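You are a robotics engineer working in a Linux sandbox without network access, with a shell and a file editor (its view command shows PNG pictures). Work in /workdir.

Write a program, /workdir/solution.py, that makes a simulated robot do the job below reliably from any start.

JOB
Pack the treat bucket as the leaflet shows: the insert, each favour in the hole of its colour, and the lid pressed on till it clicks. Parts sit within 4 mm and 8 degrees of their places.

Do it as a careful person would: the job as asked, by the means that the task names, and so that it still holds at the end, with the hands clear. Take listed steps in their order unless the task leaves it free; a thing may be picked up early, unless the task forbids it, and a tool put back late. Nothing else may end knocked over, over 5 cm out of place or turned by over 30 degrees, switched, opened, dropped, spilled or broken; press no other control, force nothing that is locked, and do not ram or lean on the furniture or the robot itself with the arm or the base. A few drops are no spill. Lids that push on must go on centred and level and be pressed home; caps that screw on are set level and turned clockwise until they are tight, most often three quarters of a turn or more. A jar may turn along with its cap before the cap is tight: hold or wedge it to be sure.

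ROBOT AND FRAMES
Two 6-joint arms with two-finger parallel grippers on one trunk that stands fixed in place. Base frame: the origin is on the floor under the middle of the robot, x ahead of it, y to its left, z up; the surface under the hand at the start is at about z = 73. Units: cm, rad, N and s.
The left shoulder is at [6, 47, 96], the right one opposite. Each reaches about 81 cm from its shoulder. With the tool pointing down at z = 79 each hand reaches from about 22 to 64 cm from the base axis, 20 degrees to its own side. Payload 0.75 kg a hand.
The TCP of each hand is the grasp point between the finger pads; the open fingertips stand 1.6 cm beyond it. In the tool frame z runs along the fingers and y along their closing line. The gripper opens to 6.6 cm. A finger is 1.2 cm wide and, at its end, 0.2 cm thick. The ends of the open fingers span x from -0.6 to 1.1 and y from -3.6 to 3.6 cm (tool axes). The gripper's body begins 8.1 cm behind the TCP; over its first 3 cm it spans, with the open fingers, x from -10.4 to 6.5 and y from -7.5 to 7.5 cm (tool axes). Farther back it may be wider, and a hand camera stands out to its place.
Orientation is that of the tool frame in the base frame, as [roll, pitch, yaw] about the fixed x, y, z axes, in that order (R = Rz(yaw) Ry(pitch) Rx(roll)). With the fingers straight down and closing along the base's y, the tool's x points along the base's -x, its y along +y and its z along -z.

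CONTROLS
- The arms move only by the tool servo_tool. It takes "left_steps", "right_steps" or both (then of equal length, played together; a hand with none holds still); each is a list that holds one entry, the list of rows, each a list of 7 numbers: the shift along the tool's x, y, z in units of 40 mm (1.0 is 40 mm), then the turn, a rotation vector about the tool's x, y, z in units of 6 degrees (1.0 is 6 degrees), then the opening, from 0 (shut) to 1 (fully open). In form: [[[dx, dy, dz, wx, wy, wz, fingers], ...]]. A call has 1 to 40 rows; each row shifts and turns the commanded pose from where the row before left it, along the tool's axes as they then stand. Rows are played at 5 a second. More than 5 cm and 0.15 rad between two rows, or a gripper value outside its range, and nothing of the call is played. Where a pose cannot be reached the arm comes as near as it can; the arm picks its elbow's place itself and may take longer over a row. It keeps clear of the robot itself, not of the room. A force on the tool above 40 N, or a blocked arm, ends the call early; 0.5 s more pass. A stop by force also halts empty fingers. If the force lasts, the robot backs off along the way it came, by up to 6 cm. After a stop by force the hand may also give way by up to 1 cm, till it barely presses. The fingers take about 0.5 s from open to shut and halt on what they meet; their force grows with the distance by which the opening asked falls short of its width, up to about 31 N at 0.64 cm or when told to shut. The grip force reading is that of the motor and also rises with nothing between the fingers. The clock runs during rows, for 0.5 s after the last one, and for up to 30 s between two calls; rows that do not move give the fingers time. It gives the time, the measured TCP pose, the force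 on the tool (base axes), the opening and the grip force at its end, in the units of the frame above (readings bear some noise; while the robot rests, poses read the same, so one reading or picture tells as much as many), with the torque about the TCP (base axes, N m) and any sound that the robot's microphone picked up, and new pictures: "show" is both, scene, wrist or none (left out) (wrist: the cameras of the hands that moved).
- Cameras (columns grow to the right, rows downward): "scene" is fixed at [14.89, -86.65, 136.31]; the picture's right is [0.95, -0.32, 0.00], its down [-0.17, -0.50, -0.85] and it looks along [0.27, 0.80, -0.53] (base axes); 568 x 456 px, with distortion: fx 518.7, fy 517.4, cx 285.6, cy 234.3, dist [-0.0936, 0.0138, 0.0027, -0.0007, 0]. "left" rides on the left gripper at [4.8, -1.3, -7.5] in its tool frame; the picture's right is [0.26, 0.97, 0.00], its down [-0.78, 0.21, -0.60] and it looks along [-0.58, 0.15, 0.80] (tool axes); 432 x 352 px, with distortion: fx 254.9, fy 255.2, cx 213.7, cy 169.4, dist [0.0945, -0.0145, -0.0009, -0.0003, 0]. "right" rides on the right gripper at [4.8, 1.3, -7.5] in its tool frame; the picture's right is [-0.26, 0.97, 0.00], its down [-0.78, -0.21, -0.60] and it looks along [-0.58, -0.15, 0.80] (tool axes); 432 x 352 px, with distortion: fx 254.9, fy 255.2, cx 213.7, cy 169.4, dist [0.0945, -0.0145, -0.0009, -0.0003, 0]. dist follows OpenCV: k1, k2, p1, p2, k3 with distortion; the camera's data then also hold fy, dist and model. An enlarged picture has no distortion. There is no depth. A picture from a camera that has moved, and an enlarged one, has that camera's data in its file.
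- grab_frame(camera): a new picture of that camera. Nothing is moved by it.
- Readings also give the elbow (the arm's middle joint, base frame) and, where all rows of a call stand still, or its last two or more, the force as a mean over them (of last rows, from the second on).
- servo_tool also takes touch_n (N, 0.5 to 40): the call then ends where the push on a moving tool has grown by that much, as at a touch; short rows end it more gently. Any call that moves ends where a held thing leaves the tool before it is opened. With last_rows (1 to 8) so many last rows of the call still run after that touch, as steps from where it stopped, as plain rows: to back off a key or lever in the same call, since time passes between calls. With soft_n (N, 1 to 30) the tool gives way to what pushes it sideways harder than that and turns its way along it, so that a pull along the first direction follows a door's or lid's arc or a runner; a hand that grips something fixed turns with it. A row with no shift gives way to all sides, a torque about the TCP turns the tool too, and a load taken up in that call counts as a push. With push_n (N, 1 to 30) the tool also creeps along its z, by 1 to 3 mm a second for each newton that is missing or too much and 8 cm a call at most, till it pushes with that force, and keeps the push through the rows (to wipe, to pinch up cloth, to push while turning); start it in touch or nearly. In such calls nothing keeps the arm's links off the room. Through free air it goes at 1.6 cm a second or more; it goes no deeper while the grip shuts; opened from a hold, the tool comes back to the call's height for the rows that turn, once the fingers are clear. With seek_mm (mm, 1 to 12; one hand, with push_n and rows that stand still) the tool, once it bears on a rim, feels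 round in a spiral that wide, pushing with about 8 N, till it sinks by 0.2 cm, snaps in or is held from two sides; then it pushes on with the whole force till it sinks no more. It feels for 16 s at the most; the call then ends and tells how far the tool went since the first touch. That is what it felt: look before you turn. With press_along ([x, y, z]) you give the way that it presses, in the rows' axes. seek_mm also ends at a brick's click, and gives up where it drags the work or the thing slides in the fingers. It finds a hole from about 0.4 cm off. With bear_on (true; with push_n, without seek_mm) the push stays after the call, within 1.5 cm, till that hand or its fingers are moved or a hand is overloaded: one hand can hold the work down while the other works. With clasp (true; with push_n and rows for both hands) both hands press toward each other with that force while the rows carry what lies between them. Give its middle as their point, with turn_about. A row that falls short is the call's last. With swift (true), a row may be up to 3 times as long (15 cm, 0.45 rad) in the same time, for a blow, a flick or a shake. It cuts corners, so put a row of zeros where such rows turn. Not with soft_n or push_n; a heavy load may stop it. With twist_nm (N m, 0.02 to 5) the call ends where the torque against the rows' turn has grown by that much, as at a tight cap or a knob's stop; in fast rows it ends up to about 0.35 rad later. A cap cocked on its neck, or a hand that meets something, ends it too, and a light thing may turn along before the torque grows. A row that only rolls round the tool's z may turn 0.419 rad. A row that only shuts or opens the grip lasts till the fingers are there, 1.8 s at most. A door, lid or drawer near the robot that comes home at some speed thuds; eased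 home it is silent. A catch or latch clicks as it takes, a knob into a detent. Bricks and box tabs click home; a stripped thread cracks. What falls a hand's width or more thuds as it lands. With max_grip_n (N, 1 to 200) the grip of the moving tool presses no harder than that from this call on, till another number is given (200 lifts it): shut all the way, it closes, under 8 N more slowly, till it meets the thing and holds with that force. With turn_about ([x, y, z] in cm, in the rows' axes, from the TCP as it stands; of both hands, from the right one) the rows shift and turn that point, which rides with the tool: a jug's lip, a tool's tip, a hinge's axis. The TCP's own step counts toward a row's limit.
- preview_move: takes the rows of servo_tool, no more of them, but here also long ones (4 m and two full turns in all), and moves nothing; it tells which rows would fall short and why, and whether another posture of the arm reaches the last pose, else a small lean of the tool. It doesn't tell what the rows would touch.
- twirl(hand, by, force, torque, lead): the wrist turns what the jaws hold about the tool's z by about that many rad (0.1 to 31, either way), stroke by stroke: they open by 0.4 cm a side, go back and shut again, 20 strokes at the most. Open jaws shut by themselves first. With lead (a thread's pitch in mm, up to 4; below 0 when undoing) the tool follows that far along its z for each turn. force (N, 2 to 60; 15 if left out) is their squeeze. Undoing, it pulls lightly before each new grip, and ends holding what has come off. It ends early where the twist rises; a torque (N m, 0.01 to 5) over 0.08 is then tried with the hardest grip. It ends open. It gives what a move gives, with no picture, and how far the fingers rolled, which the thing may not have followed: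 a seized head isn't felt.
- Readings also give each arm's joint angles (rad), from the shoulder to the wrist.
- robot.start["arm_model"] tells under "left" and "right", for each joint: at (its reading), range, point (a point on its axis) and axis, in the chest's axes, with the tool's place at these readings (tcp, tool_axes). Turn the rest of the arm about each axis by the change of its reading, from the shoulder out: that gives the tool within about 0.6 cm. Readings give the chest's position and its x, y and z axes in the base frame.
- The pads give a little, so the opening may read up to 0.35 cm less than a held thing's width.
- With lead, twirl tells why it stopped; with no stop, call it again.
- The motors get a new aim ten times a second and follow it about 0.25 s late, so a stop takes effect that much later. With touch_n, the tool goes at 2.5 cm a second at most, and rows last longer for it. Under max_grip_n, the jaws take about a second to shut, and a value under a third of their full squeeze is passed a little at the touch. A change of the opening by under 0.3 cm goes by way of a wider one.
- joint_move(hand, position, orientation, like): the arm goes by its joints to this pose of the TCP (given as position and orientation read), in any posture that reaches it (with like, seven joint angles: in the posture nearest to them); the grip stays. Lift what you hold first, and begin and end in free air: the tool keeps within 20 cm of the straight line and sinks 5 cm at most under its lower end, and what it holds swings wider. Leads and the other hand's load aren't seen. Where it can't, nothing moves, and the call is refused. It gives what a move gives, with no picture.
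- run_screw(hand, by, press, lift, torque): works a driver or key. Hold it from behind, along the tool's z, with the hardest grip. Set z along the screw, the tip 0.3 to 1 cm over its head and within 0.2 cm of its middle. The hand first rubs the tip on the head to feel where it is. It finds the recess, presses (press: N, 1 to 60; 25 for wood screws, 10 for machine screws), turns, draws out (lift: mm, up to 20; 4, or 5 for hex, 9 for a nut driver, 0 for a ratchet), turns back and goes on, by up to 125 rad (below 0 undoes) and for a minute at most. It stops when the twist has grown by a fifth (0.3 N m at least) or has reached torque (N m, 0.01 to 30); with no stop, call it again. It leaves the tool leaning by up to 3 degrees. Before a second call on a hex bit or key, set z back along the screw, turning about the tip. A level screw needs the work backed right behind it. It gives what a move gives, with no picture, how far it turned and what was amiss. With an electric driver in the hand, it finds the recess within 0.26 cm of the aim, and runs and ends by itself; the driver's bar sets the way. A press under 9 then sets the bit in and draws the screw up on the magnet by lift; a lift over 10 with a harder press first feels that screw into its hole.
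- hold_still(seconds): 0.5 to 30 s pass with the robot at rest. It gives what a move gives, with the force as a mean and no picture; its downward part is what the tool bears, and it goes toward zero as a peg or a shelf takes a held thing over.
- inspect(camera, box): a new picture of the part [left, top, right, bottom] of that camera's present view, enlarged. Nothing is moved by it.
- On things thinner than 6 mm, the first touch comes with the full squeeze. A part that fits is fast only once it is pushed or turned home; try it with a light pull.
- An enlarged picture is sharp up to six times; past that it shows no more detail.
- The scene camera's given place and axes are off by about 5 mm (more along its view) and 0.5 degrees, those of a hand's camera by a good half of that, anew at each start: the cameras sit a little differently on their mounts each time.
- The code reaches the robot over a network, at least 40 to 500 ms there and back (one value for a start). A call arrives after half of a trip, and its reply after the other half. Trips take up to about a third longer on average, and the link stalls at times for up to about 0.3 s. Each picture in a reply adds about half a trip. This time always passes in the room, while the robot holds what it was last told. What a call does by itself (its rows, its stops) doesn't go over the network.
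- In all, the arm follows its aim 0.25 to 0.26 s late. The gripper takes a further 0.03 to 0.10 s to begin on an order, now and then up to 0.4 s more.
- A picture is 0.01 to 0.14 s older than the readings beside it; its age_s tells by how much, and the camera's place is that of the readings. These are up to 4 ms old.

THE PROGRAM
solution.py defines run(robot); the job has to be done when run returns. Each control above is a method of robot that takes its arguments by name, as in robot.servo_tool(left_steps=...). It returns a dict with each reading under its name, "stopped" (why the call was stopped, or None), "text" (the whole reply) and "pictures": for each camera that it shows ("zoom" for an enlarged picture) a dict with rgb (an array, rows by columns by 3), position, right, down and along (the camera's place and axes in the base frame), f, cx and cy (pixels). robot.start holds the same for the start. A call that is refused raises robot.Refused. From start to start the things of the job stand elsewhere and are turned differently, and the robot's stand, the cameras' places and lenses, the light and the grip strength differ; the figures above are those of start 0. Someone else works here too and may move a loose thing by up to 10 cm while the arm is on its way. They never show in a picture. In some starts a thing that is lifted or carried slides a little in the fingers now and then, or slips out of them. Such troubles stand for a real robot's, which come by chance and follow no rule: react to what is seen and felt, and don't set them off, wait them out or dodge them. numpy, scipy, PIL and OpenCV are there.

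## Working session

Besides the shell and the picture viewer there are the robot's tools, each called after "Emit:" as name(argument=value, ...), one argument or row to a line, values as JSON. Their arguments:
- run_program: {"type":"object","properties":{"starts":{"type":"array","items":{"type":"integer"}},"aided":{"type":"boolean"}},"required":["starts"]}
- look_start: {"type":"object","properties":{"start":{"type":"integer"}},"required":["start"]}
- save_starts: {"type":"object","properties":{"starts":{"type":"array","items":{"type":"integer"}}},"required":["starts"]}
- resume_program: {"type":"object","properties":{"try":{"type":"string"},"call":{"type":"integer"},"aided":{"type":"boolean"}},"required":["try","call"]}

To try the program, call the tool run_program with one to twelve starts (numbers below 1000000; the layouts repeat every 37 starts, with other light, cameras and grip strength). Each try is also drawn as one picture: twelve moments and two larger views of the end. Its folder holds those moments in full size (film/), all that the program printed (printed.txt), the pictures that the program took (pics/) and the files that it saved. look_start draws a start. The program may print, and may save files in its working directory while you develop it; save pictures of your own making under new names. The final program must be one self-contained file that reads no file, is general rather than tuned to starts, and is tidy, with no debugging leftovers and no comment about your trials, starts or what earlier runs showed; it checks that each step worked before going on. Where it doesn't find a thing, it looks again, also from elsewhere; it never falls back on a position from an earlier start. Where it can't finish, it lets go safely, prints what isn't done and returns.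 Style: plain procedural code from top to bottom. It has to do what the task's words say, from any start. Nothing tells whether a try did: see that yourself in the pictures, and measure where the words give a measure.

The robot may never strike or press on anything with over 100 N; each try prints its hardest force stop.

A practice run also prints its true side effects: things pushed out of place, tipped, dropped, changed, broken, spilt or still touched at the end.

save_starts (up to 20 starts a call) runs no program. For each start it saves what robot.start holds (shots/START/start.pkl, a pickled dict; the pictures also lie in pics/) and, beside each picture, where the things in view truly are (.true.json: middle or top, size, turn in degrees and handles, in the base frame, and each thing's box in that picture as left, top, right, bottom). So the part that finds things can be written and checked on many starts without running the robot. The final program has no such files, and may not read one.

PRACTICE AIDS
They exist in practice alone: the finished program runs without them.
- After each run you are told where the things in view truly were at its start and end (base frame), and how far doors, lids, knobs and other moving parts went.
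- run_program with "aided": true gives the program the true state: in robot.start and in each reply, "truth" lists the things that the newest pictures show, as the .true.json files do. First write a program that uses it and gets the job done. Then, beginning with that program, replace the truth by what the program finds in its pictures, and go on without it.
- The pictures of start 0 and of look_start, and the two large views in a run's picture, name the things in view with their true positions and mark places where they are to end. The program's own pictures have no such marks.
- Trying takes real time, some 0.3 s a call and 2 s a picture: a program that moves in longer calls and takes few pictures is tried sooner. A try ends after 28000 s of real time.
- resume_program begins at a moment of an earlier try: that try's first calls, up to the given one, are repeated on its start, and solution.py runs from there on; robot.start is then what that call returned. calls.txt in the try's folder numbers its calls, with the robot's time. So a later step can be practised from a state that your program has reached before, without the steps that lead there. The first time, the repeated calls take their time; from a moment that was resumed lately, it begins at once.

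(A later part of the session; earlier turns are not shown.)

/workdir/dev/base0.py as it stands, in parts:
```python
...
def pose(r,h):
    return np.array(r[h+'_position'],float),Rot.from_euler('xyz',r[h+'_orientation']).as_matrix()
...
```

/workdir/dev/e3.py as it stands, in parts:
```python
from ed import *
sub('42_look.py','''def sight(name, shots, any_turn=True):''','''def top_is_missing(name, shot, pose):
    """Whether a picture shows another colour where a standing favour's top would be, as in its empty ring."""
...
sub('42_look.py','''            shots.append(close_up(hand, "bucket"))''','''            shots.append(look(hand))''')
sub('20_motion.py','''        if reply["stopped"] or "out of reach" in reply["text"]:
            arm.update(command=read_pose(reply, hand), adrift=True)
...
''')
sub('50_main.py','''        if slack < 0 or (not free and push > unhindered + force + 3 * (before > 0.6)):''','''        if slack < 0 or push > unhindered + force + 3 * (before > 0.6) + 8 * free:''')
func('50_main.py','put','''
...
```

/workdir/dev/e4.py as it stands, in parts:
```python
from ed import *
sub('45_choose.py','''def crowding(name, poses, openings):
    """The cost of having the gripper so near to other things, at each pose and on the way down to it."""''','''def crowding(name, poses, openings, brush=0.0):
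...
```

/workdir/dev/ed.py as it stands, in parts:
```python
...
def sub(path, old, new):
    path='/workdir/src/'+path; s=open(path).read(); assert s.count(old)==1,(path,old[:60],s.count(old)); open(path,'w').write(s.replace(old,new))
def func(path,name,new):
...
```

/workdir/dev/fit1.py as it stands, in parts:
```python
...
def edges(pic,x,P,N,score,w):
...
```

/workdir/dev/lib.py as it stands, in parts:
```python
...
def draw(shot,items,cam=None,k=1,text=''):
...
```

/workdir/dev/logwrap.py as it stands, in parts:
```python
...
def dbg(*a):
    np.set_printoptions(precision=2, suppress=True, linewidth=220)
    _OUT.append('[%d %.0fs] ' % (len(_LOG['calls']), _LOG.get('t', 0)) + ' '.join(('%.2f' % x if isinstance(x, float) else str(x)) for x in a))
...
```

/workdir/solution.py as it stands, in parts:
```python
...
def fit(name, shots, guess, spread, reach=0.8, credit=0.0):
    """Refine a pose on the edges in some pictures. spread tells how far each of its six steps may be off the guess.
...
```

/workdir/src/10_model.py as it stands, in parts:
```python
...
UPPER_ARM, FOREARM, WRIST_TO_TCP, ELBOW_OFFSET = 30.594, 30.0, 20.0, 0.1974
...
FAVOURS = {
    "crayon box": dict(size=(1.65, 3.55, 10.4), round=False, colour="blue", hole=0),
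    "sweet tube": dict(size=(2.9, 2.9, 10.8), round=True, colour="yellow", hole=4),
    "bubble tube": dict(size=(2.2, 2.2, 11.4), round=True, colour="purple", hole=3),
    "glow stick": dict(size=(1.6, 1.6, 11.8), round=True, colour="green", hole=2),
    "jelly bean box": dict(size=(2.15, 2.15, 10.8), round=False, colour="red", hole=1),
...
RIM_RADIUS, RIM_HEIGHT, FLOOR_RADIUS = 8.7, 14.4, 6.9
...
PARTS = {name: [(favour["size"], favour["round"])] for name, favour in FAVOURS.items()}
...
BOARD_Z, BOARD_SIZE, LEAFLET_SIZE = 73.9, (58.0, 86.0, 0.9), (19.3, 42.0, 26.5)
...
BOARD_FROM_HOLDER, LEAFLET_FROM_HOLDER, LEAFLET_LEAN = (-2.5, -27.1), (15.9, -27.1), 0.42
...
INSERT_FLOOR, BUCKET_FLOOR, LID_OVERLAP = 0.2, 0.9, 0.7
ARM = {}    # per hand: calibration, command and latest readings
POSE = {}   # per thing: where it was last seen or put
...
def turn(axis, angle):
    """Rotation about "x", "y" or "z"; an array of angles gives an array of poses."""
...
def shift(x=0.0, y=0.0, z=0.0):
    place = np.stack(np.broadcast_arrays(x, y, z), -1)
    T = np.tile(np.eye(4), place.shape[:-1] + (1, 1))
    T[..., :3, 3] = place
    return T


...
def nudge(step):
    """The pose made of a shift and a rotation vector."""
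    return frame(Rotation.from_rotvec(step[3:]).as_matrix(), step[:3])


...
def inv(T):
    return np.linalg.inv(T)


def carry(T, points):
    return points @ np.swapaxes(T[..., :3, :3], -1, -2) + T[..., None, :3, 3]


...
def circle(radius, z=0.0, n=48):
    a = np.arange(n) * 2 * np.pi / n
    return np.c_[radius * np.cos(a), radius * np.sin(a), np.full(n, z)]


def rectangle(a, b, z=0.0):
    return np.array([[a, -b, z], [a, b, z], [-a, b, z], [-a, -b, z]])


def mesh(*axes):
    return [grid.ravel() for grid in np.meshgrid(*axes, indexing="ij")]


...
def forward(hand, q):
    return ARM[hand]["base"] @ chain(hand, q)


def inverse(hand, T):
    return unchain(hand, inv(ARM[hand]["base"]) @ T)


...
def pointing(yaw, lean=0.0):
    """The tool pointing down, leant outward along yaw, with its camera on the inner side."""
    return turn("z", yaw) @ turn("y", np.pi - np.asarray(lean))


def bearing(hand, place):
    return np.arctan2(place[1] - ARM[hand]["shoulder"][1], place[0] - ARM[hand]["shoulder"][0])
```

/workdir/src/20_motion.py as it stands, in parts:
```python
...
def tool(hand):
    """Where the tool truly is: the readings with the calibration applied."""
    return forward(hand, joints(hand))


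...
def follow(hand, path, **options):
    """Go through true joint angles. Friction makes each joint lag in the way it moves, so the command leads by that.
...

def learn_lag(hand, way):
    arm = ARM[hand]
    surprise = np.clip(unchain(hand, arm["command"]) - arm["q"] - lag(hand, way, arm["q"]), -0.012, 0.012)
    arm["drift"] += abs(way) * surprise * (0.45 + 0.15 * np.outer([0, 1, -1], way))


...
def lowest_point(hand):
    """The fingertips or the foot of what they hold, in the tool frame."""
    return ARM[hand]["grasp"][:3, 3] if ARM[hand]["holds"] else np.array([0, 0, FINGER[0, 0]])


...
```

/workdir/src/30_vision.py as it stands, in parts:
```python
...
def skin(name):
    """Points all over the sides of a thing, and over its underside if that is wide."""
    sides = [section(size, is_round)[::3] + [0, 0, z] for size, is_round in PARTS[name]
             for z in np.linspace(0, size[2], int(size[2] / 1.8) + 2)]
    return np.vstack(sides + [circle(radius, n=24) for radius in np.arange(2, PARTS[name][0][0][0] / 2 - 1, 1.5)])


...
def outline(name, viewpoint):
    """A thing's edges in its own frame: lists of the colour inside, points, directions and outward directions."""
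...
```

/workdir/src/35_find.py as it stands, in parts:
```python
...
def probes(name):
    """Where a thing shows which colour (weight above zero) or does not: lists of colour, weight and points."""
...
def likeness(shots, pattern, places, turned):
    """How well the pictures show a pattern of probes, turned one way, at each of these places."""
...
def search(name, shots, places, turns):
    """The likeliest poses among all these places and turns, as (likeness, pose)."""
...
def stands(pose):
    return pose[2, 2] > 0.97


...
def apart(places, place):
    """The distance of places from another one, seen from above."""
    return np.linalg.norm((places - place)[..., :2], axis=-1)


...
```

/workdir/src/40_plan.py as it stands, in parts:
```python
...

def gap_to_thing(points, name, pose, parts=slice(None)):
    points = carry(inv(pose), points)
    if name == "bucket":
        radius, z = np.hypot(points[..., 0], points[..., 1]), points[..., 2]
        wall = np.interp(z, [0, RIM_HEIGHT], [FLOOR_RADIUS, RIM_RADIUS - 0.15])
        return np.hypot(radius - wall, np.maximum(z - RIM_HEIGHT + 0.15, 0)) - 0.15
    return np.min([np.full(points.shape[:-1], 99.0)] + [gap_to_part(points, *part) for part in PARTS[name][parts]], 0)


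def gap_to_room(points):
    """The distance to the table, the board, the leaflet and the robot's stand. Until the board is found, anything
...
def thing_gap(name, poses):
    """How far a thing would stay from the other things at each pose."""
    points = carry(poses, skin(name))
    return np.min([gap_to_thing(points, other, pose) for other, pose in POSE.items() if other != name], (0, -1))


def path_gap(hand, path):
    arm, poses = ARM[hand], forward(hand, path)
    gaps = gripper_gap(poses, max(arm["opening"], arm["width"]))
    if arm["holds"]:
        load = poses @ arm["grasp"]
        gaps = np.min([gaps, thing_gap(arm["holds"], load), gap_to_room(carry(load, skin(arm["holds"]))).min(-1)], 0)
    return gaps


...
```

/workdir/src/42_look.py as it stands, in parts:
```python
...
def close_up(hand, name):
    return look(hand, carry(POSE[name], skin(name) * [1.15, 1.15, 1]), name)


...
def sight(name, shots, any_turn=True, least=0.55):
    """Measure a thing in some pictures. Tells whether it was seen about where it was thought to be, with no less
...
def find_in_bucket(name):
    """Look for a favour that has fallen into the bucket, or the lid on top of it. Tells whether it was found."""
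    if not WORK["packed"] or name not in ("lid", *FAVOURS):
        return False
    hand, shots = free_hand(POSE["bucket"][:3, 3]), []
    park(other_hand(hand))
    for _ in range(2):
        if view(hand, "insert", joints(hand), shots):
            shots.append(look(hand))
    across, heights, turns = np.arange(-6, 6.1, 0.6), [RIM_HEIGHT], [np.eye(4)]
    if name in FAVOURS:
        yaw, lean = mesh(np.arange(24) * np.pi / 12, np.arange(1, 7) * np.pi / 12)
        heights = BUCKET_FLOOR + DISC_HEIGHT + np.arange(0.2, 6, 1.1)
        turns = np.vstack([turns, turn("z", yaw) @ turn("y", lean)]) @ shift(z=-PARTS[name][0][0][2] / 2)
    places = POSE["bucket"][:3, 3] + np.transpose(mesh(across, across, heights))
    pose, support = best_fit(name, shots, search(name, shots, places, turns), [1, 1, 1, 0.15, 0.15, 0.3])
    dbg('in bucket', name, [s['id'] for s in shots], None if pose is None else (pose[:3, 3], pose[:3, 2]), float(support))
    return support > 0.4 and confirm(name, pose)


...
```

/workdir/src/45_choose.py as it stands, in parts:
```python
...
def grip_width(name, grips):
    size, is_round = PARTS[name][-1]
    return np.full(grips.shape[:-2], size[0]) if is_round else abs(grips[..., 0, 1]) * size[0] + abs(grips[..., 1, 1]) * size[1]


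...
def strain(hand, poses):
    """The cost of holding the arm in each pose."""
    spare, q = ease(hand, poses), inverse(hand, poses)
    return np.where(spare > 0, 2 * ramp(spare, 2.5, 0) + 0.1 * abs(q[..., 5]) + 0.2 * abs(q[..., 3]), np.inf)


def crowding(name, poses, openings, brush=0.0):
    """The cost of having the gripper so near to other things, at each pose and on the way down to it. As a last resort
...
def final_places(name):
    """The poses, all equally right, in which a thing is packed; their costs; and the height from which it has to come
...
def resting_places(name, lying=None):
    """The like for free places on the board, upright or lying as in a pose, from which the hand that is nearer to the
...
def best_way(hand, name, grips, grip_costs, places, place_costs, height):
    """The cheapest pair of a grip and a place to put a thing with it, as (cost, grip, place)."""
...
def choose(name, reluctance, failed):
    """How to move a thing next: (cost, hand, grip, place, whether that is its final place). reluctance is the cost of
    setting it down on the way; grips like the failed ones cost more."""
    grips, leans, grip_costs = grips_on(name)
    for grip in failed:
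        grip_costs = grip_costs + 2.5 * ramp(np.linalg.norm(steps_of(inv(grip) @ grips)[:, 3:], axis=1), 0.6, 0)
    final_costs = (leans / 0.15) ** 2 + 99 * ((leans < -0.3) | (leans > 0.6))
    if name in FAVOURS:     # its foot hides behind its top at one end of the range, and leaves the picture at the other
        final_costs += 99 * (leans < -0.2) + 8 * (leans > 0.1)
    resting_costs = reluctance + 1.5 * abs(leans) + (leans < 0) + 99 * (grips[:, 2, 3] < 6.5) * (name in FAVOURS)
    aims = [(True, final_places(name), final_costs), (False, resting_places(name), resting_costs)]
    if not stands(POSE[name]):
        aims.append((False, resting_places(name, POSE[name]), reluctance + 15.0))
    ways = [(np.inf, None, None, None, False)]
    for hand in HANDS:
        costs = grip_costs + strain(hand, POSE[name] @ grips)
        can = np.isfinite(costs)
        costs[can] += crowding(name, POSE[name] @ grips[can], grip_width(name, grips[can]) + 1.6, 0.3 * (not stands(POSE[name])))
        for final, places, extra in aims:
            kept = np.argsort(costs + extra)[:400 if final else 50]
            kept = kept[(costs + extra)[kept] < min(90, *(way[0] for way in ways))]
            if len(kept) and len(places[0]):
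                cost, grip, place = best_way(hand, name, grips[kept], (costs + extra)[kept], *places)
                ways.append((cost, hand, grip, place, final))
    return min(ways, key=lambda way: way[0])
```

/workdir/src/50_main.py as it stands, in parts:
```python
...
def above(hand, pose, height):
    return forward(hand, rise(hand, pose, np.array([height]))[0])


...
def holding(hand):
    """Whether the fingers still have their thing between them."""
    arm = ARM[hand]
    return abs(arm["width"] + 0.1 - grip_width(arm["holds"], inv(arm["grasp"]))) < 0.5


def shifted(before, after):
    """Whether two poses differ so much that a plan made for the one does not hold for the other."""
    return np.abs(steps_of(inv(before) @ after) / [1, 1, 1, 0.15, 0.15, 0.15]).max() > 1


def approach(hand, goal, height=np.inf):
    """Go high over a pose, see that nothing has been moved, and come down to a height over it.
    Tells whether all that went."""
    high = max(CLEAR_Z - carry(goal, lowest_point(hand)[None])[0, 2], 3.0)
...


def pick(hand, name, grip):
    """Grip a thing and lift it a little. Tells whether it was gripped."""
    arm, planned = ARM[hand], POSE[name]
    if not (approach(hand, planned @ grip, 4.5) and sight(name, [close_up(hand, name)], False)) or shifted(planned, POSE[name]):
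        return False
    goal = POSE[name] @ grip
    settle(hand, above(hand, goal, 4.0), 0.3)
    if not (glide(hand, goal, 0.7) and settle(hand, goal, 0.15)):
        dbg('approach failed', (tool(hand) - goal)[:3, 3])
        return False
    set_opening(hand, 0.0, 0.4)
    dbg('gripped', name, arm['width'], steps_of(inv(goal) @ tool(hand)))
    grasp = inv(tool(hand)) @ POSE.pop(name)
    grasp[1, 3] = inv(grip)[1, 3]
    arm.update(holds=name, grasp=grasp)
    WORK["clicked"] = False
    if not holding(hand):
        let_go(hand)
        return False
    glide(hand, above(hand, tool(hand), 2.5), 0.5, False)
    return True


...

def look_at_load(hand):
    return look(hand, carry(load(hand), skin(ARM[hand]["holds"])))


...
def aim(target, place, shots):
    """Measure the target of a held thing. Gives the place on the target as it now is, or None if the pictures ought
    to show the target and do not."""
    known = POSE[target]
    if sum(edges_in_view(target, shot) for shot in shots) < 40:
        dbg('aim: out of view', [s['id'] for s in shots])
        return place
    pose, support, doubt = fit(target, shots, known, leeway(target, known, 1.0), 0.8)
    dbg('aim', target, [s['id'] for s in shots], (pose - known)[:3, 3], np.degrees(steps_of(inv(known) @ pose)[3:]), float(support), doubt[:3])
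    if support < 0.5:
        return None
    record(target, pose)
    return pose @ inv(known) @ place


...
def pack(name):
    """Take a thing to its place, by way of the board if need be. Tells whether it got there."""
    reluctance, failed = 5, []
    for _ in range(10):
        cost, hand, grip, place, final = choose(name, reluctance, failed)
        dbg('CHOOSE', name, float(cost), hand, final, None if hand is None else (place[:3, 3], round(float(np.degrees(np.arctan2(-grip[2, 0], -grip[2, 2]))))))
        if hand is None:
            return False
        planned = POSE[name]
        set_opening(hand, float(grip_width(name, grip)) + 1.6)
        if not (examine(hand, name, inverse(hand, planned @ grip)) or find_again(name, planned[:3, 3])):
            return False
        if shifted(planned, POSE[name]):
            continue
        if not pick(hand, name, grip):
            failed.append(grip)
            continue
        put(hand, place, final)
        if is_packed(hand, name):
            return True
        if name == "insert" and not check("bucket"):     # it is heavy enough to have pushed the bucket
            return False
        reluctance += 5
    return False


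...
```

View /workdir/out/a.png

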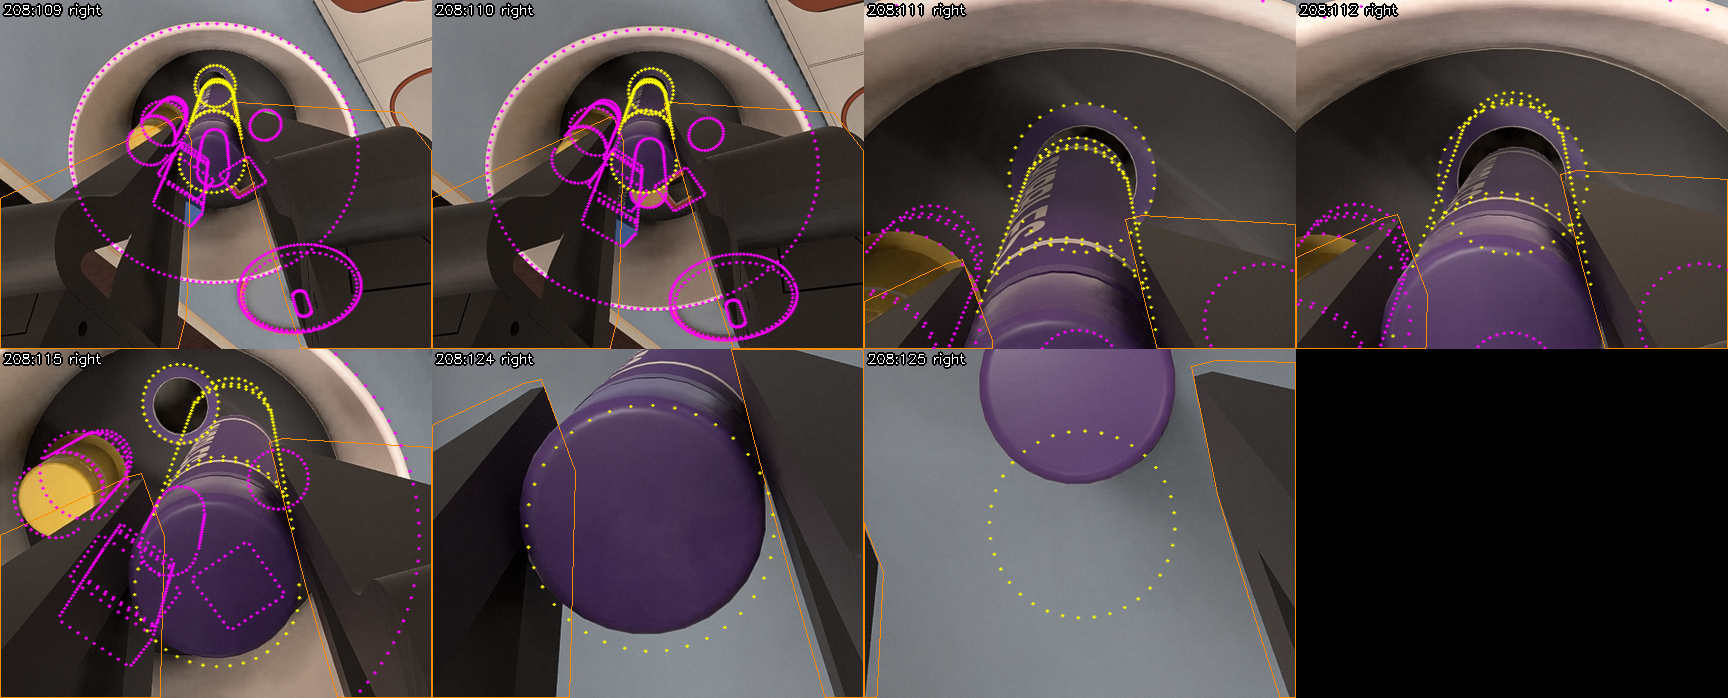

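```bash
cd /workdir; cat > dev/t50.py <<'E'
import re,glob,sys,numpy as np
rows=[]
for d in sorted(sum([glob.glob('/workdir/runs/%s_start*'%p) for p in sys.argv[1:]],[])):
    L=open(d+'/dbg.txt').read().split('\n'); name=None; cur=None
    for i,l in enumerate(L):
        m=re.search(r'gripped ([a-z ]+?) \d',l)
        if m: name=m.group(1)
        if 'aim insert' in l and re.search(r'\[\d+, \d+\]',l):
            al=[];cr=[];j=i+1
            while j<len(L) and ('align' in L[j] or 'creep' in L[j] or 'SOUND' in L[j]):
                v=[float(x) for x in re.findall(r'-?\d+\.\d*',L[j].split('] ',1)[1])]
                if 'align' in L[j]: al.append(v)
                elif 'creep' in L[j]: cr.append(v)
                j+=1
            blocked='BLOCKED' in L[j]
            seq=al+cr
            if not seq: continue
            # offset when passing z=0.25
            k=next((n for n,v in enumerate(seq) if v[2]<0.2),len(seq)-1)
            rows.append((d[-12:],name,blocked,seq[0][2],(al or cr)[-1 if al else 0][2],len(al),np.hypot(*seq[k][:2]),seq[k][5],max([v[-1] for v in cr])-min([v[-1] for v in cr]) if blocked else 0,np.hypot(*cr[-1][:2]) if blocked else 0, l.split(']')[0]))
import collections
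for n in ['crayon box','sweet tube','bubble tube','glow stick','jelly bean box']:
    r=[x for x in rows if x[1]==n]; print(n,len(r),sum(x[2] for x in r))
z=np.array([x[4] for x in rows]); b=np.array([x[2] for x in rows]); z0=np.array([x[3] for x in rows]); o=np.array([x[6] for x in rows])
for lo,hi in [(-9,0.2),(0.2,0.4),(0.4,0.6),(0.6,0.8),(0.8,9)]:
    k=(z>=lo)&(z<hi); k0=(z0>=lo)&(z0<hi); print(lo,hi,'after centre',k.sum(),b[k].sum(),' first',k0.sum(),b[k0].sum())
for lo,hi in [(0,0.04),(0.04,0.08),(0.08,0.12),(0.12,0.2),(0.2,9)]:
    k=(o>=lo)&(o<hi); print('offset',lo,hi,k.sum(),b[k].sum())
for x in rows:
    if x[2]: print(x[0],x[1][:6],x[10],'z0 %.2f zc %.2f n %d off %.2f yaw %.1f dF %.1f endoff %.2f'%x[3:10])
E
python dev/t50.py 018 019 022
```

```text
crayon box 55 20
sweet tube 36 1
bubble tube 38 3
glow stick 36 1
jelly bean box 61 26
-9 0.2 after centre 9 4  first 1 1
0.2 0.4 after centre 14 6  first 3 2
0.4 0.6 after centre 52 10  first 24 6
0.6 0.8 after centre 104 22  first 120 25
0.8 9 after centre 47 9  first 78 17
offset 0 0.04 31 3
offset 0.04 0.08 64 11
offset 0.08 0.12 52 10
offset 0.12 0.2 59 18
offset 0.2 9 20 9
/018_start26 crayon [334 496s z0 0.66 zc 0.63 n 2 off 0.07 yaw -0.3 dF 9.3 endoff 0.07
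/018_start32 jelly  [542 773s z0 0.81 zc 0.77 n 2 off 0.17 yaw 0.1 dF 6.7 endoff 0.10
/018_start33 crayon [217 366s z0 0.81 zc 0.81 n 1 off 0.03 yaw -0.2 dF 8.0 endoff 0.15
/018_start33 crayon [241 385s z0 0.75 zc 0.63 n 3 off 0.12 yaw 0.4 dF 11.1 endoff 0.10
/018_start33 crayon [266 405s z0 0.81 zc 0.67 n 6 off 0.17 yaw 0.1 dF 8.9 endoff 0.06
/018_start33 crayon [294 428s z0 0.75 zc 0.69 n 2 off 0.12 yaw -0.3 dF 10.2 endoff 0.04
/018_start34 crayon [178 372s z0 0.76 zc 0.64 n 2 off 0.17 yaw 0.0 dF 6.8 endoff 0.06
/018_start64 glow s [447 813s z0 1.03 zc 1.17 n 2 off 0.07 yaw 0.1 dF 2.5 endoff 0.07
/018_start73 crayon [211 372s z0 0.78 zc 0.78 n 0 off 0.16 yaw 0.5 dF 6.2 endoff 0.11
/018_start73 crayon [233 391s z0 0.69 zc 0.69 n 0 off 0.04 yaw -0.1 dF 7.6 endoff 0.10
/018_start73 crayon [257 412s z0 0.84 zc 0.81 n 2 off 0.26 yaw 0.0 dF 11.7 endoff 0.25
/018_start73 crayon [285 436s z0 0.95 zc 1.03 n 6 off 0.14 yaw 0.1 dF 6.1 endoff 0.08
019_start105 crayon [216 394s z0 0.83 zc 0.83 n 1 off 0.10 yaw -0.0 dF 7.0 endoff 0.27
019_start105 jelly  [563 848s z0 0.75 zc 0.75 n 0 off 0.11 yaw -0.2 dF 7.2 endoff 0.14
019_start105 jelly  [585 867s z0 0.84 zc 0.67 n 2 off 0.06 yaw 0.1 dF 7.4 endoff 0.08
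019_start105 jelly  [610 889s z0 0.30 zc 0.28 n 3 off 0.21 yaw 0.2 dF 7.1 endoff 0.07
/019_start39 jelly  [570 777s z0 1.10 zc 0.92 n 6 off 0.16 yaw 0.2 dF 8.8 endoff 0.02
/019_start39 jelly  [605 804s z0 0.93 zc 0.77 n 4 off 0.04 yaw -0.1 dF 8.9 endoff 0.11
/019_start39 jelly  [636 828s z0 0.77 zc 0.77 n 1 off 0.06 yaw -0.1 dF 7.0 endoff 0.09
/019_start39 jelly  [662 848s z0 0.65 zc 0.56 n 2 off 0.21 yaw -0.1 dF 8.9 endoff 0.18
/019_start40 crayon [213 348s z0 0.62 zc 0.35 n 6 off 0.37 yaw -0.0 dF 9.9 endoff 0.20
/019_start40 bubble [413 578s z0 0.68 zc 0.08 n 3 off 0.05 yaw 0.1 dF 9.7 endoff 0.51
/019_start46 crayon [184 329s z0 0.75 zc 0.70 n 2 off 0.10 yaw -0.1 dF 6.3 endoff 0.15
/019_start51 jelly  [585 928s z0 0.83 zc 0.83 n 0 off 0.09 yaw 0.4 dF 10.4 endoff 0.09
/019_start58 jelly  [464 693s z0 0.73 zc 0.43 n 6 off 0.11 yaw 0.2 dF 6.1 endoff 0.08
/019_start58 jelly  [489 715s z0 0.91 zc 0.65 n 4 off 0.11 yaw -0.0 dF 8.8 endoff 0.20
/019_start58 jelly  [516 739s z0 0.82 zc 0.58 n 5 off 0.13 yaw -0.1 dF 9.0 endoff 0.06
/019_start58 jelly  [546 765s z0 0.76 zc 0.58 n 5 off 0.12 yaw -0.1 dF 9.9 endoff 0.17
/019_start58 jelly  [576 789s z0 0.75 zc 0.75 n 0 off 0.05 yaw -0.0 dF 6.2 endoff 0.05
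/019_start65 crayon [218 394s z0 0.75 zc 0.54 n 5 off 0.13 yaw 0.1 dF 6.8 endoff 0.12
/019_start79 sweet  [274 484s z0 0.59 zc 0.59 n 0 off 0.20 yaw 0.2 dF 7.4 endoff 0.16
/019_start79 jelly  [559 872s z0 0.59 zc 0.42 n 6 off 0.09 yaw 0.2 dF 6.1 endoff 0.12
/019_start79 jelly  [585 896s z0 0.65 zc 0.50 n 6 off 0.03 yaw 0.0 dF 8.8 endoff 0.18
022_start200 crayon [201 345s z0 0.73 zc 0.66 n 6 off 0.25 yaw -0.3 dF 7.5 endoff 0.17
022_start200 jelly  [590 826s z0 0.97 zc 0.92 n 2 off 0.14 yaw 0.0 dF 8.7 endoff 0.19
022_start200 jelly  [615 845s z0 0.70 zc 0.62 n 3 off 0.08 yaw 0.3 dF 9.4 endoff 0.08
022_start202 crayon [190 348s z0 0.82 zc 0.44 n 3 off 0.09 yaw -0.2 dF 7.1 endoff 0.16
022_start202 crayon [214 368s z0 0.58 zc 0.39 n 6 off 0.05 yaw -0.3 dF 9.7 endoff 0.22
022_start202 jelly  [538 750s z0 0.56 zc 0.06 n 6 off 0.20 yaw -0.1 dF 14.0 endoff 0.29
022_start202 jelly  [570 777s z0 0.87 zc 0.87 n 1 off 0.14 yaw 0.0 dF 8.7 endoff 0.12
022_start202 jelly  [595 797s z0 0.73 zc 0.14 n 6 off 0.17 yaw -0.0 dF 6.3 endoff 0.14
022_start202 jelly  [621 818s z0 0.73 zc 0.61 n 3 off 0.30 yaw -0.1 dF 8.8 endoff 0.03
022_start202 jelly  [644 842s z0 0.77 zc 0.77 n 0 off 0.13 yaw -0.1 dF 7.1 endoff 0.09
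022_start204 crayon [214 342s z0 0.72 zc 0.72 n 0 off 0.11 yaw 0.0 dF 8.6 endoff 0.11
022_start205 crayon [218 361s z0 0.71 zc 0.71 n 1 off 0.05 yaw 0.0 dF 8.5 endoff 0.28
022_start205 bubble [380 542s z0 0.58 zc 0.20 n 6 off 0.36 yaw 0.0 dF 6.8 endoff 0.29
022_start205 jelly  [573 765s z0 0.46 zc 0.37 n 2 off 0.07 yaw 0.0 dF 7.2 endoff 0.08
022_start205 jelly  [594 780s z0 0.38 zc 0.34 n 5 off 0.14 yaw 0.1 dF 7.7 endoff 0.14
022_start206 crayon [188 357s z0 0.74 zc 0.73 n 2 off 0.00 yaw 0.0 dF 7.4 endoff 0.13
022_start208 bubble [410 652s z0 0.16 zc 0.07 n 6 off 0.30 yaw 0.0 dF 5.9 endoff 0.83
022_start209 jelly  [554 971s z0 0.83 zc 0.59 n 5 off 0.14 yaw -0.0 dF 6.7 endoff 0.10
```

```bash
cd /workdir/dev; python - <<'E'
from ed import *
import re
def doc(path,name,text):
    p='/workdir/src/'+path; s=open(p).read()
    m=re.search(r'^def %s\(.*?\):\n'%name,s,re.M); assert m,name
    assert not s[m.end():].lstrip().startswith('"""'),name
    open(p,'w').write(s[:m.end()]+'    """%s"""\n'%text+s[m.end():])
for f,n,t in [
 ('10_model.py','shift','Translation; arrays give an array of poses.'),
 ('10_model.py','carry',"Points given in a pose's frame, in the frame that the pose is given in."),
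 ('10_model.py','circle','Points round a level circle, anticlockwise.'),
 ('10_model.py','rectangle','The corners of a level rectangle with half sides a and b, anticlockwise.'),
 ('10_model.py','mesh','All combinations of the values, as one flat array per axis.'),
 ('10_model.py','ramp','Rises evenly from 0 to 1 as the value goes from zero to one.'),
 ('10_model.py','forward',"The tool's pose for true joint angles."),
 ('10_model.py','inverse',"The true joint angles for a pose of the tool."),
 ('10_model.py','bearing',"The direction of a place from a shoulder, seen from above."),
 ('20_motion.py','note',"Keep a reply's readings, and whether a click was heard."),
 ('20_motion.py','set_up',"Start the records from the first readings."),
 ('20_motion.py','joints',"The true joint angles: the readings with the calibration applied."),
 ('20_motion.py','learn_lag',"Correct the expected lag by what it was at the end of a free move."),
 ('35_find.py','stands',"Whether a thing in this pose is upright."),
 ('40_plan.py','gap_to_thing',"The distance from points to some parts of a thing; of the bucket, to its wall."),
 ('40_plan.py','path_gap',"How far a hand and its load stay from everything at each set of joint angles."),
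 ('42_look.py','close_up',"A picture enlarged on a thing."),
 ('45_choose.py','grip_width',"How wide a thing is between the fingers for each grip."),
 ('50_main.py','above',"The pose that has the lowest point this high over where another pose has it."),
 ('50_main.py','look_at_load',"A picture enlarged on the thing in a hand."),
]: doc(f,n,t)
sub('20_motion.py','"""Where the tool truly is: the readings with the calibration applied."""','"""Where the tool truly is."""')
sub('50_main.py','pose, support, doubt = fit(target','pose, support, _ = fit(target')
sub('50_main.py',', float(support), doubt[:3])',', float(support))')
sub('50_main.py','cost, hand, grip, place, final = choose(','hand, grip, place, final = choose(')
sub('50_main.py',"dbg('CHOOSE', name, float(cost), hand","dbg('CHOOSE', name, hand")
sub('45_choose.py','return min(ways, key=lambda way: way[0])','return min(ways, key=lambda way: way[0])[1:]')
sub('45_choose.py','''    """How to move a thing next: (cost, hand, grip, place, whether that is its final place). reluctance is the cost of
    setting it down on the way; grips like the failed ones cost more."""''','''    """How to move a thing next: (hand, grip, place, whether that is its final place); the hand is None if there is no
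    way. reluctance is the cost of setting it down on the way; grips like the failed ones cost more."""''')
E
cd ..; cat > final.sh <<'E'
#!/bin/bash
cd /workdir && cat src/*.py | grep -vP '^\s*dbg\(|^\s*if .*: dbg\(' > solution.py && python -m py_compile solution.py && wc -l solution.py && ! grep -n "dbg\|_LOG\|truth" solution.py
E
chmod +x final.sh; ./final.sh; awk 'length>120{print FILENAME": "NR": "length}' solution.py | wc -l; awk 'length>120{print NR": "length": "$0}' solution.py
python - <<'E'
import ast,re,numpy as np,scipy
s=open('/workdir/solution.py').read(); t=ast.parse(s)
names=[n.name for n in t.body if isinstance(n,ast.FunctionDef)]
print('no doc',[n.name for n in t.body if isinstance(n,ast.FunctionDef) and not ast.get_docstring(n)])
used=[n.id for n in ast.walk(t) if isinstance(n,ast.Name) and isinstance(n.ctx,ast.Load)]
tops=[x.id for n in t.body if isinstance(n,ast.Assign) for x in ast.walk(n) if isinstance(x,ast.Name) and isinstance(x.ctx,ast.Store)]
print('unused',[n for n in names+tops if n not in used])
for f in t.body:
    if isinstance(f,ast.FunctionDef):
        st={x.id for x in ast.walk(f) if isinstance(x,ast.Name) and isinstance(x.ctx,ast.Store)}|{a.arg for a in f.args.args}
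        ld={x.id for x in ast.walk(f) if isinstance(x,ast.Name) and isinstance(x.ctx,ast.Load)}
        if st-ld-{'_'}: print(f.name,'unused local',st-ld)
        sh=(st&set(names))
        if sh: print(f.name,'shadows',sh)
from scipy.spatial.transform import Rotation
print(scipy.__version__, Rotation.from_matrix(np.zeros((0,3,3))).as_rotvec().shape)
E
```

```text
1581 solution.py
26
304: 124:     arrived, way = follow(hand, inverse(hand, np.array([start @ nudge(parts * k / n) for k in range(1, n + 1)])), **options)
468: 122:         edges += [(middles[front] + z * up, way[front], sign * up + 0 * way[front]) for z, sign in ((low, 1), (high, -1))]
526: 130:         merit = peaks * np.minimum(steps[:, 2:-2], 0.15) * np.maximum(inside[:, :-6], inside[:, 1:-5]) * (1 - 0.7 * inside[:, 6:])
529: 124:         edge = spots + (offsets[k + 3] + np.clip(0.5 * (a - c) / np.minimum(a - 2 * b + c, -1e-6), -1, 1))[:, None] * across
533: 122:     return [np.concatenate(column) for column in zip(*columns)] or [np.zeros((0, 3)), np.zeros((0, 4)), np.zeros(0, bool)]
564: 130:         return [("white", 1, circle(RIM_RADIUS - 0.6, RIM_HEIGHT, 24)), ("white", -0.9, circle(RIM_RADIUS + 0.8, RIM_HEIGHT, 24)),
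568: 128:         return [("orange", 0.7, circle(size[0] / 2 - 0.3, size[2], 24)), ("orange", -0.7, circle(size[0] / 2 - 2, size[2], 12)),
617: 126:             found.append((likeness([shot], probes("insert"), place[None], turn("z", yaw))[0], shift(*place) @ turn("z", yaw)))
629: 130:     spread = np.r_[np.where(upward, 0.25 if stands(pose) else 0.6, slack), np.where(upward, 0.3, 0.015 if stands(pose) else 0.06)]
667: 123:     return places[np.all(on_board < np.divide(BOARD_SIZE[:2], 2) + [0, margin], 1) & (gap_to_room(places + [0, 0, 4]) > 0)]
829: 121:     marks = carry(forward(hand, path), np.array([lowest_point(hand), [0, 0, -WRIST_TO_TCP], [15, 0, -10], [0, 15, -10]]))
870: 130:     turns = (pointing(bearing(hand, middle) + draw(-0.6, 0.6, count), draw(-0.3, 0.8, count)) @ turn("z", draw(-1.8, 1.8, count)))
958: 125:     points = skin(name) if name in FAVOURS else np.vstack([edges[1] for edges in outline(name, np.array([0, 0, 60.0]))])[::4]
977: 122:     """Measure a thing from above; one that lies, or does not show well, from several sides. Tells whether it was seen."""
1095: 128:     return np.full(grips.shape[:-2], size[0]) if is_round else abs(grips[..., 0, 1]) * size[0] + abs(grips[..., 1, 1]) * size[1]
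1103: 128:         yaw, lean, depth, back = mesh(yaws, np.radians(np.arange(-20, 66, 5)), [0.7] if name == "lid" else [1.3, 0.7], [0, 0.8])
1133: 122:     return min((arm["shoulder"] for arm in ARM.values()), key=lambda place: np.linalg.norm(place - POSE["bucket"][:3, 3]))
1142: 121:         place = shift(*POSE["bucket"][:2, 3], BOARD_Z + (BUCKET_FLOOR if name == "insert" else RIM_HEIGHT - LID_OVERLAP))
1159: 124:         posture = shift(z=size[int(on_edge)] / 2) @ turn("y", np.pi / 2) @ shift(z=-radius) @ turn("z", on_edge * np.pi / 2)
1165: 128:     gaps = np.minimum(thing_gap(name, places) + size[1] / 2 - radius, gap_to_room(carry(places, circle(radius, 8, 12))).min(-1))
1175: 129:     costs = np.stack([place_costs + cost + np.maximum(strain(hand, places @ grip), strain(hand, shift(z=height) @ places @ grip))
1205: 129:         costs[can] += crowding(name, POSE[name] @ grips[can], grip_width(name, grips[can]) + 1.6, 0.3 * (not stands(POSE[name])))
1249: 128:     if not (approach(hand, planned @ grip, 4.5) and sight(name, [close_up(hand, name)], False)) or shifted(planned, POSE[name]):
1291: 121:         for slide, swing in sorted(itertools.product(slides, swings), key=lambda slip: abs(slip[0]) + 12 * abs(slip[1])):
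1477: 125:             place = best_way(hand, name, inv(arm["grasp"])[None], [0], *(final_places if final else resting_places)(name))[2]
1484: 126:             POSE[name], arm["holds"] = place if place is not None and apart(fallen[:3, 3], place[:3, 3]) < 3 else fallen, None
no doc ['frame', 'inv', 'yaw_of', 'angle_between', 'other_hand']
unused ['run']
unchain shadows {'lower'}
prism_edges shadows {'sight'}
probes unused local {'is_round'}
path_gap shadows {'load'}
1.16.1 (0, 3)
```

```bash
cd /workdir/dev; cp ../solution.py /tmp/before.py; python - <<'E'
from ed import *
S=sub
S('20_motion.py','''    arrived, way = follow(hand, inverse(hand, np.array([start @ nudge(parts * k / n) for k in range(1, n + 1)])), **options)
''','''    poses = np.array([start @ nudge(parts * k / n) for k in range(1, n + 1)])
    arrived, way = follow(hand, inverse(hand, poses), **options)
''')
S('30_vision.py','''        edges += [(middles[front] + z * up, way[front], sign * up + 0 * way[front]) for z, sign in ((low, 1), (high, -1))]
''','''        for z, sign in ((low, 1), (high, -1)):
            edges.append((middles[front] + z * up, way[front], sign * up + 0 * way[front]))
''')
S('30_vision.py','''        merit = peaks * np.minimum(steps[:, 2:-2], 0.15) * np.maximum(inside[:, :-6], inside[:, 1:-5]) * (1 - 0.7 * inside[:, 6:])
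''','''        merit = (peaks * np.minimum(steps[:, 2:-2], 0.15)
                 * np.maximum(inside[:, :-6], inside[:, 1:-5]) * (1 - 0.7 * inside[:, 6:]))
''')
S('30_vision.py','''        edge = spots + (offsets[k + 3] + np.clip(0.5 * (a - c) / np.minimum(a - 2 * b + c, -1e-6), -1, 1))[:, None] * across
''','''        between_pixels = np.clip(0.5 * (a - c) / np.minimum(a - 2 * b + c, -1e-6), -1, 1)
        edge = spots + (offsets[k + 3] + between_pixels)[:, None] * across
''')
S('30_vision.py','''    return [np.concatenate(column) for column in zip(*columns)] or [np.zeros((0, 3)), np.zeros((0, 4)), np.zeros(0, bool)]
''','''    return [np.concatenate(column) for column in zip(*columns)]
''')
S('30_vision.py','''    to_camera, columns = inv(camera) @ pose, []
''','''    to_camera, columns = inv(camera) @ pose, [(np.zeros((0, 3)), np.zeros((0, 4)), np.zeros(0, bool))]
''')
S('30_vision.py','''    sight = viewpoint - middles
    before = np.sum(sight * out, 1)
    facing = before / np.linalg.norm(sight[:, :2], axis=1)''','''    rays = viewpoint - middles
    before = np.sum(rays * out, 1)
    facing = before / np.linalg.norm(rays[:, :2], axis=1)''')
S('35_find.py','''        return [("white", 1, circle(RIM_RADIUS - 0.6, RIM_HEIGHT, 24)), ("white", -0.9, circle(RIM_RADIUS + 0.8, RIM_HEIGHT, 24)),
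''','''        return [("white", 1, circle(RIM_RADIUS - 0.6, RIM_HEIGHT, 24)),
                ("white", -0.9, circle(RIM_RADIUS + 0.8, RIM_HEIGHT, 24)),
''')
S('35_find.py','''    size, is_round = PARTS[name][0]
    if name == "lid":
        return [("orange", 0.7, circle(size[0] / 2 - 0.3, size[2], 24)), ("orange", -0.7, circle(size[0] / 2 - 2, size[2], 12)),
''','''    size = PARTS[name][0][0]
    if name == "lid":
        return [("orange", 0.7, circle(size[0] / 2 - 0.3, size[2], 24)),
                ("orange", -0.7, circle(size[0] / 2 - 2, size[2], 12)),
''')
S('35_find.py','''            found.append((likeness([shot], probes("insert"), place[None], turn("z", yaw))[0], shift(*place) @ turn("z", yaw)))
''','''            score = likeness([shot], probes("insert"), place[None], turn("z", yaw))[0]
            found.append((score, shift(*place) @ turn("z", yaw)))
''')
S('35_find.py','''    upward = abs(pose[2, :3]) > 0.7
    spread = np.r_[np.where(upward, 0.25 if stands(pose) else 0.6, slack), np.where(upward, 0.3, 0.015 if stands(pose) else 0.06)]
''','''    upward = abs(pose[2, :3]) > 0.7
    height, tilt = (0.25, 0.015) if stands(pose) else (0.6, 0.06)
    spread = np.r_[np.where(upward, height, slack), np.where(upward, 0.3, tilt)]
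''')
S('35_find.py','''    on_board = abs(carry(inv(POSE["holder"] @ shift(*BOARD_FROM_HOLDER)), places)[:, :2])
    return places[np.all(on_board < np.divide(BOARD_SIZE[:2], 2) + [0, margin], 1) & (gap_to_room(places + [0, 0, 4]) > 0)]
''','''    from_middle = abs(carry(inv(POSE["holder"] @ shift(*BOARD_FROM_HOLDER)), places)[:, :2])
    on_board = np.all(from_middle < np.divide(BOARD_SIZE[:2], 2) + [0, margin], 1)
    return places[on_board & (gap_to_room(places + [0, 0, 4]) > 0)]
''')
S('40_plan.py','''    marks = carry(forward(hand, path), np.array([lowest_point(hand), [0, 0, -WRIST_TO_TCP], [15, 0, -10], [0, 15, -10]]))
    lengths = np.linalg.norm(np.diff(marks, axis=0), axis=-1).max(1) + 1e-9
''','''    marks = np.array([lowest_point(hand), [0, 0, -WRIST_TO_TCP], [15, 0, -10], [0, 15, -10]])
    lengths = np.linalg.norm(np.diff(carry(forward(hand, path), marks), axis=0), axis=-1).max(1) + 1e-9
''')
S('40_plan.py','''        load = poses @ arm["grasp"]
        gaps = np.min([gaps, thing_gap(arm["holds"], load), gap_to_room(carry(load, skin(arm["holds"]))).min(-1)], 0)
''','''        held = poses @ arm["grasp"]
        gaps = np.min([gaps, thing_gap(arm["holds"], held), gap_to_room(carry(held, skin(arm["holds"]))).min(-1)], 0)
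''')
S('10_model.py','''    upper = slope - np.arccos(np.clip((UPPER_ARM ** 2 + d * d - FOREARM ** 2) / (2 * UPPER_ARM * d), -1, 1))
    lower = slope + np.arccos(np.clip((FOREARM ** 2 + d * d - UPPER_ARM ** 2) / (2 * FOREARM * d), -1, 1))
    W = turn("y", -lower) @ turn("z", -swing) @ T
    return np.stack([s * swing, upper - ELBOW_OFFSET, lower - upper + ELBOW_OFFSET,''','''    upper = slope - np.arccos(np.clip((UPPER_ARM ** 2 + d * d - FOREARM ** 2) / (2 * UPPER_ARM * d), -1, 1))
    fore = slope + np.arccos(np.clip((FOREARM ** 2 + d * d - UPPER_ARM ** 2) / (2 * FOREARM * d), -1, 1))
    W = turn("y", -fore) @ turn("z", -swing) @ T
    return np.stack([s * swing, upper - ELBOW_OFFSET, fore - upper + ELBOW_OFFSET,''')
S('42_look.py','''    turns = (pointing(bearing(hand, middle) + draw(-0.6, 0.6, count), draw(-0.3, 0.8, count)) @ turn("z", draw(-1.8, 1.8, count)))
''','''    turns = (pointing(bearing(hand, middle) + draw(-0.6, 0.6, count), draw(-0.3, 0.8, count))
             @ turn("z", draw(-1.8, 1.8, count)))
''')
S('42_look.py','''    points = skin(name) if name in FAVOURS else np.vstack([edges[1] for edges in outline(name, np.array([0, 0, 60.0]))])[::4]
''','''    from_above = np.vstack([edges[1] for edges in outline(name, np.array([0, 0, 60.0]))])
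    points = skin(name) if name in FAVOURS else from_above[::4]
''')
S('42_look.py','''    """Measure a thing from above; one that lies, or does not show well, from several sides. Tells whether it was seen."""
''','''    """Measure a thing from above; one that lies, or does not show well, from several sides. Tells whether it was
    seen."""
''')
S('45_choose.py','''    return np.full(grips.shape[:-2], size[0]) if is_round else abs(grips[..., 0, 1]) * size[0] + abs(grips[..., 1, 1]) * size[1]
''','''    return np.full(grips.shape[:-2], size[0]) if is_round else abs(grips[..., :2, 1]) @ size[:2]
''')
S('45_choose.py','''        yaw, lean, depth, back = mesh(yaws, np.radians(np.arange(-20, 66, 5)), [0.7] if name == "lid" else [1.3, 0.7], [0, 0.8])
''','''        depths = [0.7] if name == "lid" else [1.3, 0.7]
        yaw, lean, depth, back = mesh(yaws, np.radians(np.arange(-20, 66, 5)), depths, [0, 0.8])
''')
S('45_choose.py','''    return min((arm["shoulder"] for arm in ARM.values()), key=lambda place: np.linalg.norm(place - POSE["bucket"][:3, 3]))
''','''    shoulders = [arm["shoulder"] for arm in ARM.values()]
    return min(shoulders, key=lambda place: np.linalg.norm(place - POSE["bucket"][:3, 3]))
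''')
S('45_choose.py','''        place = shift(*POSE["bucket"][:2, 3], BOARD_Z + (BUCKET_FLOOR if name == "insert" else RIM_HEIGHT - LID_OVERLAP))
''','''        height = BUCKET_FLOOR if name == "insert" else RIM_HEIGHT - LID_OVERLAP
        place = shift(*POSE["bucket"][:2, 3], BOARD_Z + height)
''')
S('45_choose.py','''        posture = shift(z=size[int(on_edge)] / 2) @ turn("y", np.pi / 2) @ shift(z=-radius) @ turn("z", on_edge * np.pi / 2)
''','''        posture = (shift(z=size[int(on_edge)] / 2) @ turn("y", np.pi / 2) @ shift(z=-radius)
                   @ turn("z", on_edge * np.pi / 2))
''')
S('45_choose.py','''    gaps = np.minimum(thing_gap(name, places) + size[1] / 2 - radius, gap_to_room(carry(places, circle(radius, 8, 12))).min(-1))
''','''    gaps = np.minimum(thing_gap(name, places) + size[1] / 2 - radius,
                      gap_to_room(carry(places, circle(radius, 8, 12))).min(-1))
''')
S('45_choose.py','''    costs = np.stack([place_costs + cost + np.maximum(strain(hand, places @ grip), strain(hand, shift(z=height) @ places @ grip))
''','''    over = shift(z=height) @ places
    costs = np.stack([place_costs + cost + np.maximum(strain(hand, places @ grip), strain(hand, over @ grip))
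''')
S('45_choose.py','''        costs[can] += crowding(name, POSE[name] @ grips[can], grip_width(name, grips[can]) + 1.6, 0.3 * (not stands(POSE[name])))
''','''        costs[can] += crowding(name, POSE[name] @ grips[can], grip_width(name, grips[can]) + 1.6,
                               0.3 * (not stands(POSE[name])))
''')
S('50_main.py','''    if not (approach(hand, planned @ grip, 4.5) and sight(name, [close_up(hand, name)], False)) or shifted(planned, POSE[name]):
        return False
''','''    seen = approach(hand, planned @ grip, 4.5) and sight(name, [close_up(hand, name)], False)
    if not seen or shifted(planned, POSE[name]):
        return False
''')
S('50_main.py','''        for slide, swing in sorted(itertools.product(slides, swings), key=lambda slip: abs(slip[0]) + 12 * abs(slip[1])):
''','''        slips = sorted(itertools.product(slides, swings), key=lambda slip: abs(slip[0]) + 12 * abs(slip[1]))
        for slide, swing in slips:
''')
S('50_main.py','''            place = best_way(hand, name, inv(arm["grasp"])[None], [0], *(final_places if final else resting_places)(name))[2]
''','''            places = final_places(name) if final else resting_places(name)
            place = best_way(hand, name, inv(arm["grasp"])[None], [0], *places)[2]
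''')
S('50_main.py','''            POSE[name], arm["holds"] = place if place is not None and apart(fallen[:3, 3], place[:3, 3]) < 3 else fallen, None
''','''            POSE[name] = place if place is not None and apart(fallen[:3, 3], place[:3, 3]) < 3 else fallen
            arm["holds"] = None
''')
E
cd ..; ./final.sh; awk 'length>120{print NR": "length": "$0}' solution.py; cat dev/t12.py | head -40
```

```text
1590 solution.py
879: 130:     turns = (pointing(bearing(hand, middle) + draw(-0.6, 0.6, count), draw(-0.3, 0.8, count)) @ turn("z", draw(-1.8, 1.8, count)))
967: 125:     points = skin(name) if name in FAVOURS else np.vstack([edges[1] for edges in outline(name, np.array([0, 0, 60.0]))])[::4]
986: 122:     """Measure a thing from above; one that lies, or does not show well, from several sides. Tells whether it was seen."""
1104: 128:     return np.full(grips.shape[:-2], size[0]) if is_round else abs(grips[..., 0, 1]) * size[0] + abs(grips[..., 1, 1]) * size[1]
1112: 128:         yaw, lean, depth, back = mesh(yaws, np.radians(np.arange(-20, 66, 5)), [0.7] if name == "lid" else [1.3, 0.7], [0, 0.8])
1142: 122:     return min((arm["shoulder"] for arm in ARM.values()), key=lambda place: np.linalg.norm(place - POSE["bucket"][:3, 3]))
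1151: 121:         place = shift(*POSE["bucket"][:2, 3], BOARD_Z + (BUCKET_FLOOR if name == "insert" else RIM_HEIGHT - LID_OVERLAP))
1168: 124:         posture = shift(z=size[int(on_edge)] / 2) @ turn("y", np.pi / 2) @ shift(z=-radius) @ turn("z", on_edge * np.pi / 2)
1174: 128:     gaps = np.minimum(thing_gap(name, places) + size[1] / 2 - radius, gap_to_room(carry(places, circle(radius, 8, 12))).min(-1))
1184: 129:     costs = np.stack([place_costs + cost + np.maximum(strain(hand, places @ grip), strain(hand, shift(z=height) @ places @ grip))
1214: 129:         costs[can] += crowding(name, POSE[name] @ grips[can], grip_width(name, grips[can]) + 1.6, 0.3 * (not stands(POSE[name])))
1258: 128:     if not (approach(hand, planned @ grip, 4.5) and sight(name, [close_up(hand, name)], False)) or shifted(planned, POSE[name]):
1300: 121:         for slide, swing in sorted(itertools.product(slides, swings), key=lambda slip: abs(slip[0]) + 12 * abs(slip[1])):
1486: 125:             place = best_way(hand, name, inv(arm["grasp"])[None], [0], *(final_places if final else resting_places)(name))[2]
1493: 126:             POSE[name], arm["holds"] = place if place is not None and apart(fallen[:3, 3], place[:3, 3]) < 3 else fallen, None
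from fake import *
def tp(r,n):
    T=r.truth
    if 'favour holder' not in T:
        b=T['bucket kit board']; c=(shift(*b['centre'])@turn('z',np.radians(b['yaw']+90))@shift(2.5,27.15))[:3,3]; T['favour holder']=dict(b,centre=c,foot_top_z=[73.9,75.1])
    return true_pose(T,n)
def lean(g): return np.degrees(np.arctan2(-g[2,0],-g[2,2]))
def go(h,T,o):
    if not travel(h,T): o.append('!ROUTE'); r.T[h]=T; ARM[h]['command']=inv(shift(*ARM[h]['shoulder']))@T; note(r.reply())
if __name__=='__main__':
 for n in map(int,sys.argv[1:]):
  r=Fake(n); 
  for f in glob.glob(f'shots/{n}/pics/*.true.json'):
    for t in json.load(open(f))['things']: r.truth.setdefault(t['name'],t)
  set_up(r); t=time.time(); o=[]
  for k in ['holder','bucket','lid','insert',*FAVOURS]: POSE[k]=tp(r,k)
  for name in ['insert',*FAVOURS,'lid']:
    o.append('|'+name[:3])
    for hop in range(4):
        cost,h,grip,place,final=choose(name,5+5*hop,[])
        if h is None: o.append('!NONE'); POSE.pop(name); break
        o.append('%s%.0f:%.0f'%(h[0].upper() if final else h[0],lean(grip),cost))
        park(other_hand(h)); w=float(grip_width(name,grip)); ARM[h]['opening']=w+1.6; r.w[h]=ARM[h]['width']=w+1.6
        go(h,forward(h,rise(h,POSE[name]@grip,np.array([4.5]))[0]),o); glide(h,POSE[name]@grip)
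        ARM[h].update(holds=name,grasp=inv(grip),opening=w); r.w[h]=ARM[h]['width']=w; POSE.pop(name)
        go(h,forward(h,rise(h,place@grip,np.array([(6.5 if name in FAVOURS else 16 if name=='insert' else 2) if final else 2]))[0]),o); glide(h,place@grip)
        ARM[h].update(holds=None,opening=w+0.8); r.w[h]=ARM[h]['width']=w+.8; POSE[name]=place
        if final: break
  print(n,' '.join(o),r.rows,'%.0fs'%(time.time()-t),flush=True)Traceback (most recent call last):
  File "<stdin>", line 75, in <module>
  File "/workdir/dev/ed.py", line 3, in sub
    path='/workdir/src/'+path; s=open(path).read(); assert s.count(old)==1,(path,old[:60],s.count(old)); open(path,'w').write(s.replace(old,new))
                                                           ^^^^^^^^^^^^^^^
AssertionError: ('/workdir/src/42_look.py', '    turns = (pointing(bearing(hand, middle) + draw(-0.6, 0.6', 0)
```

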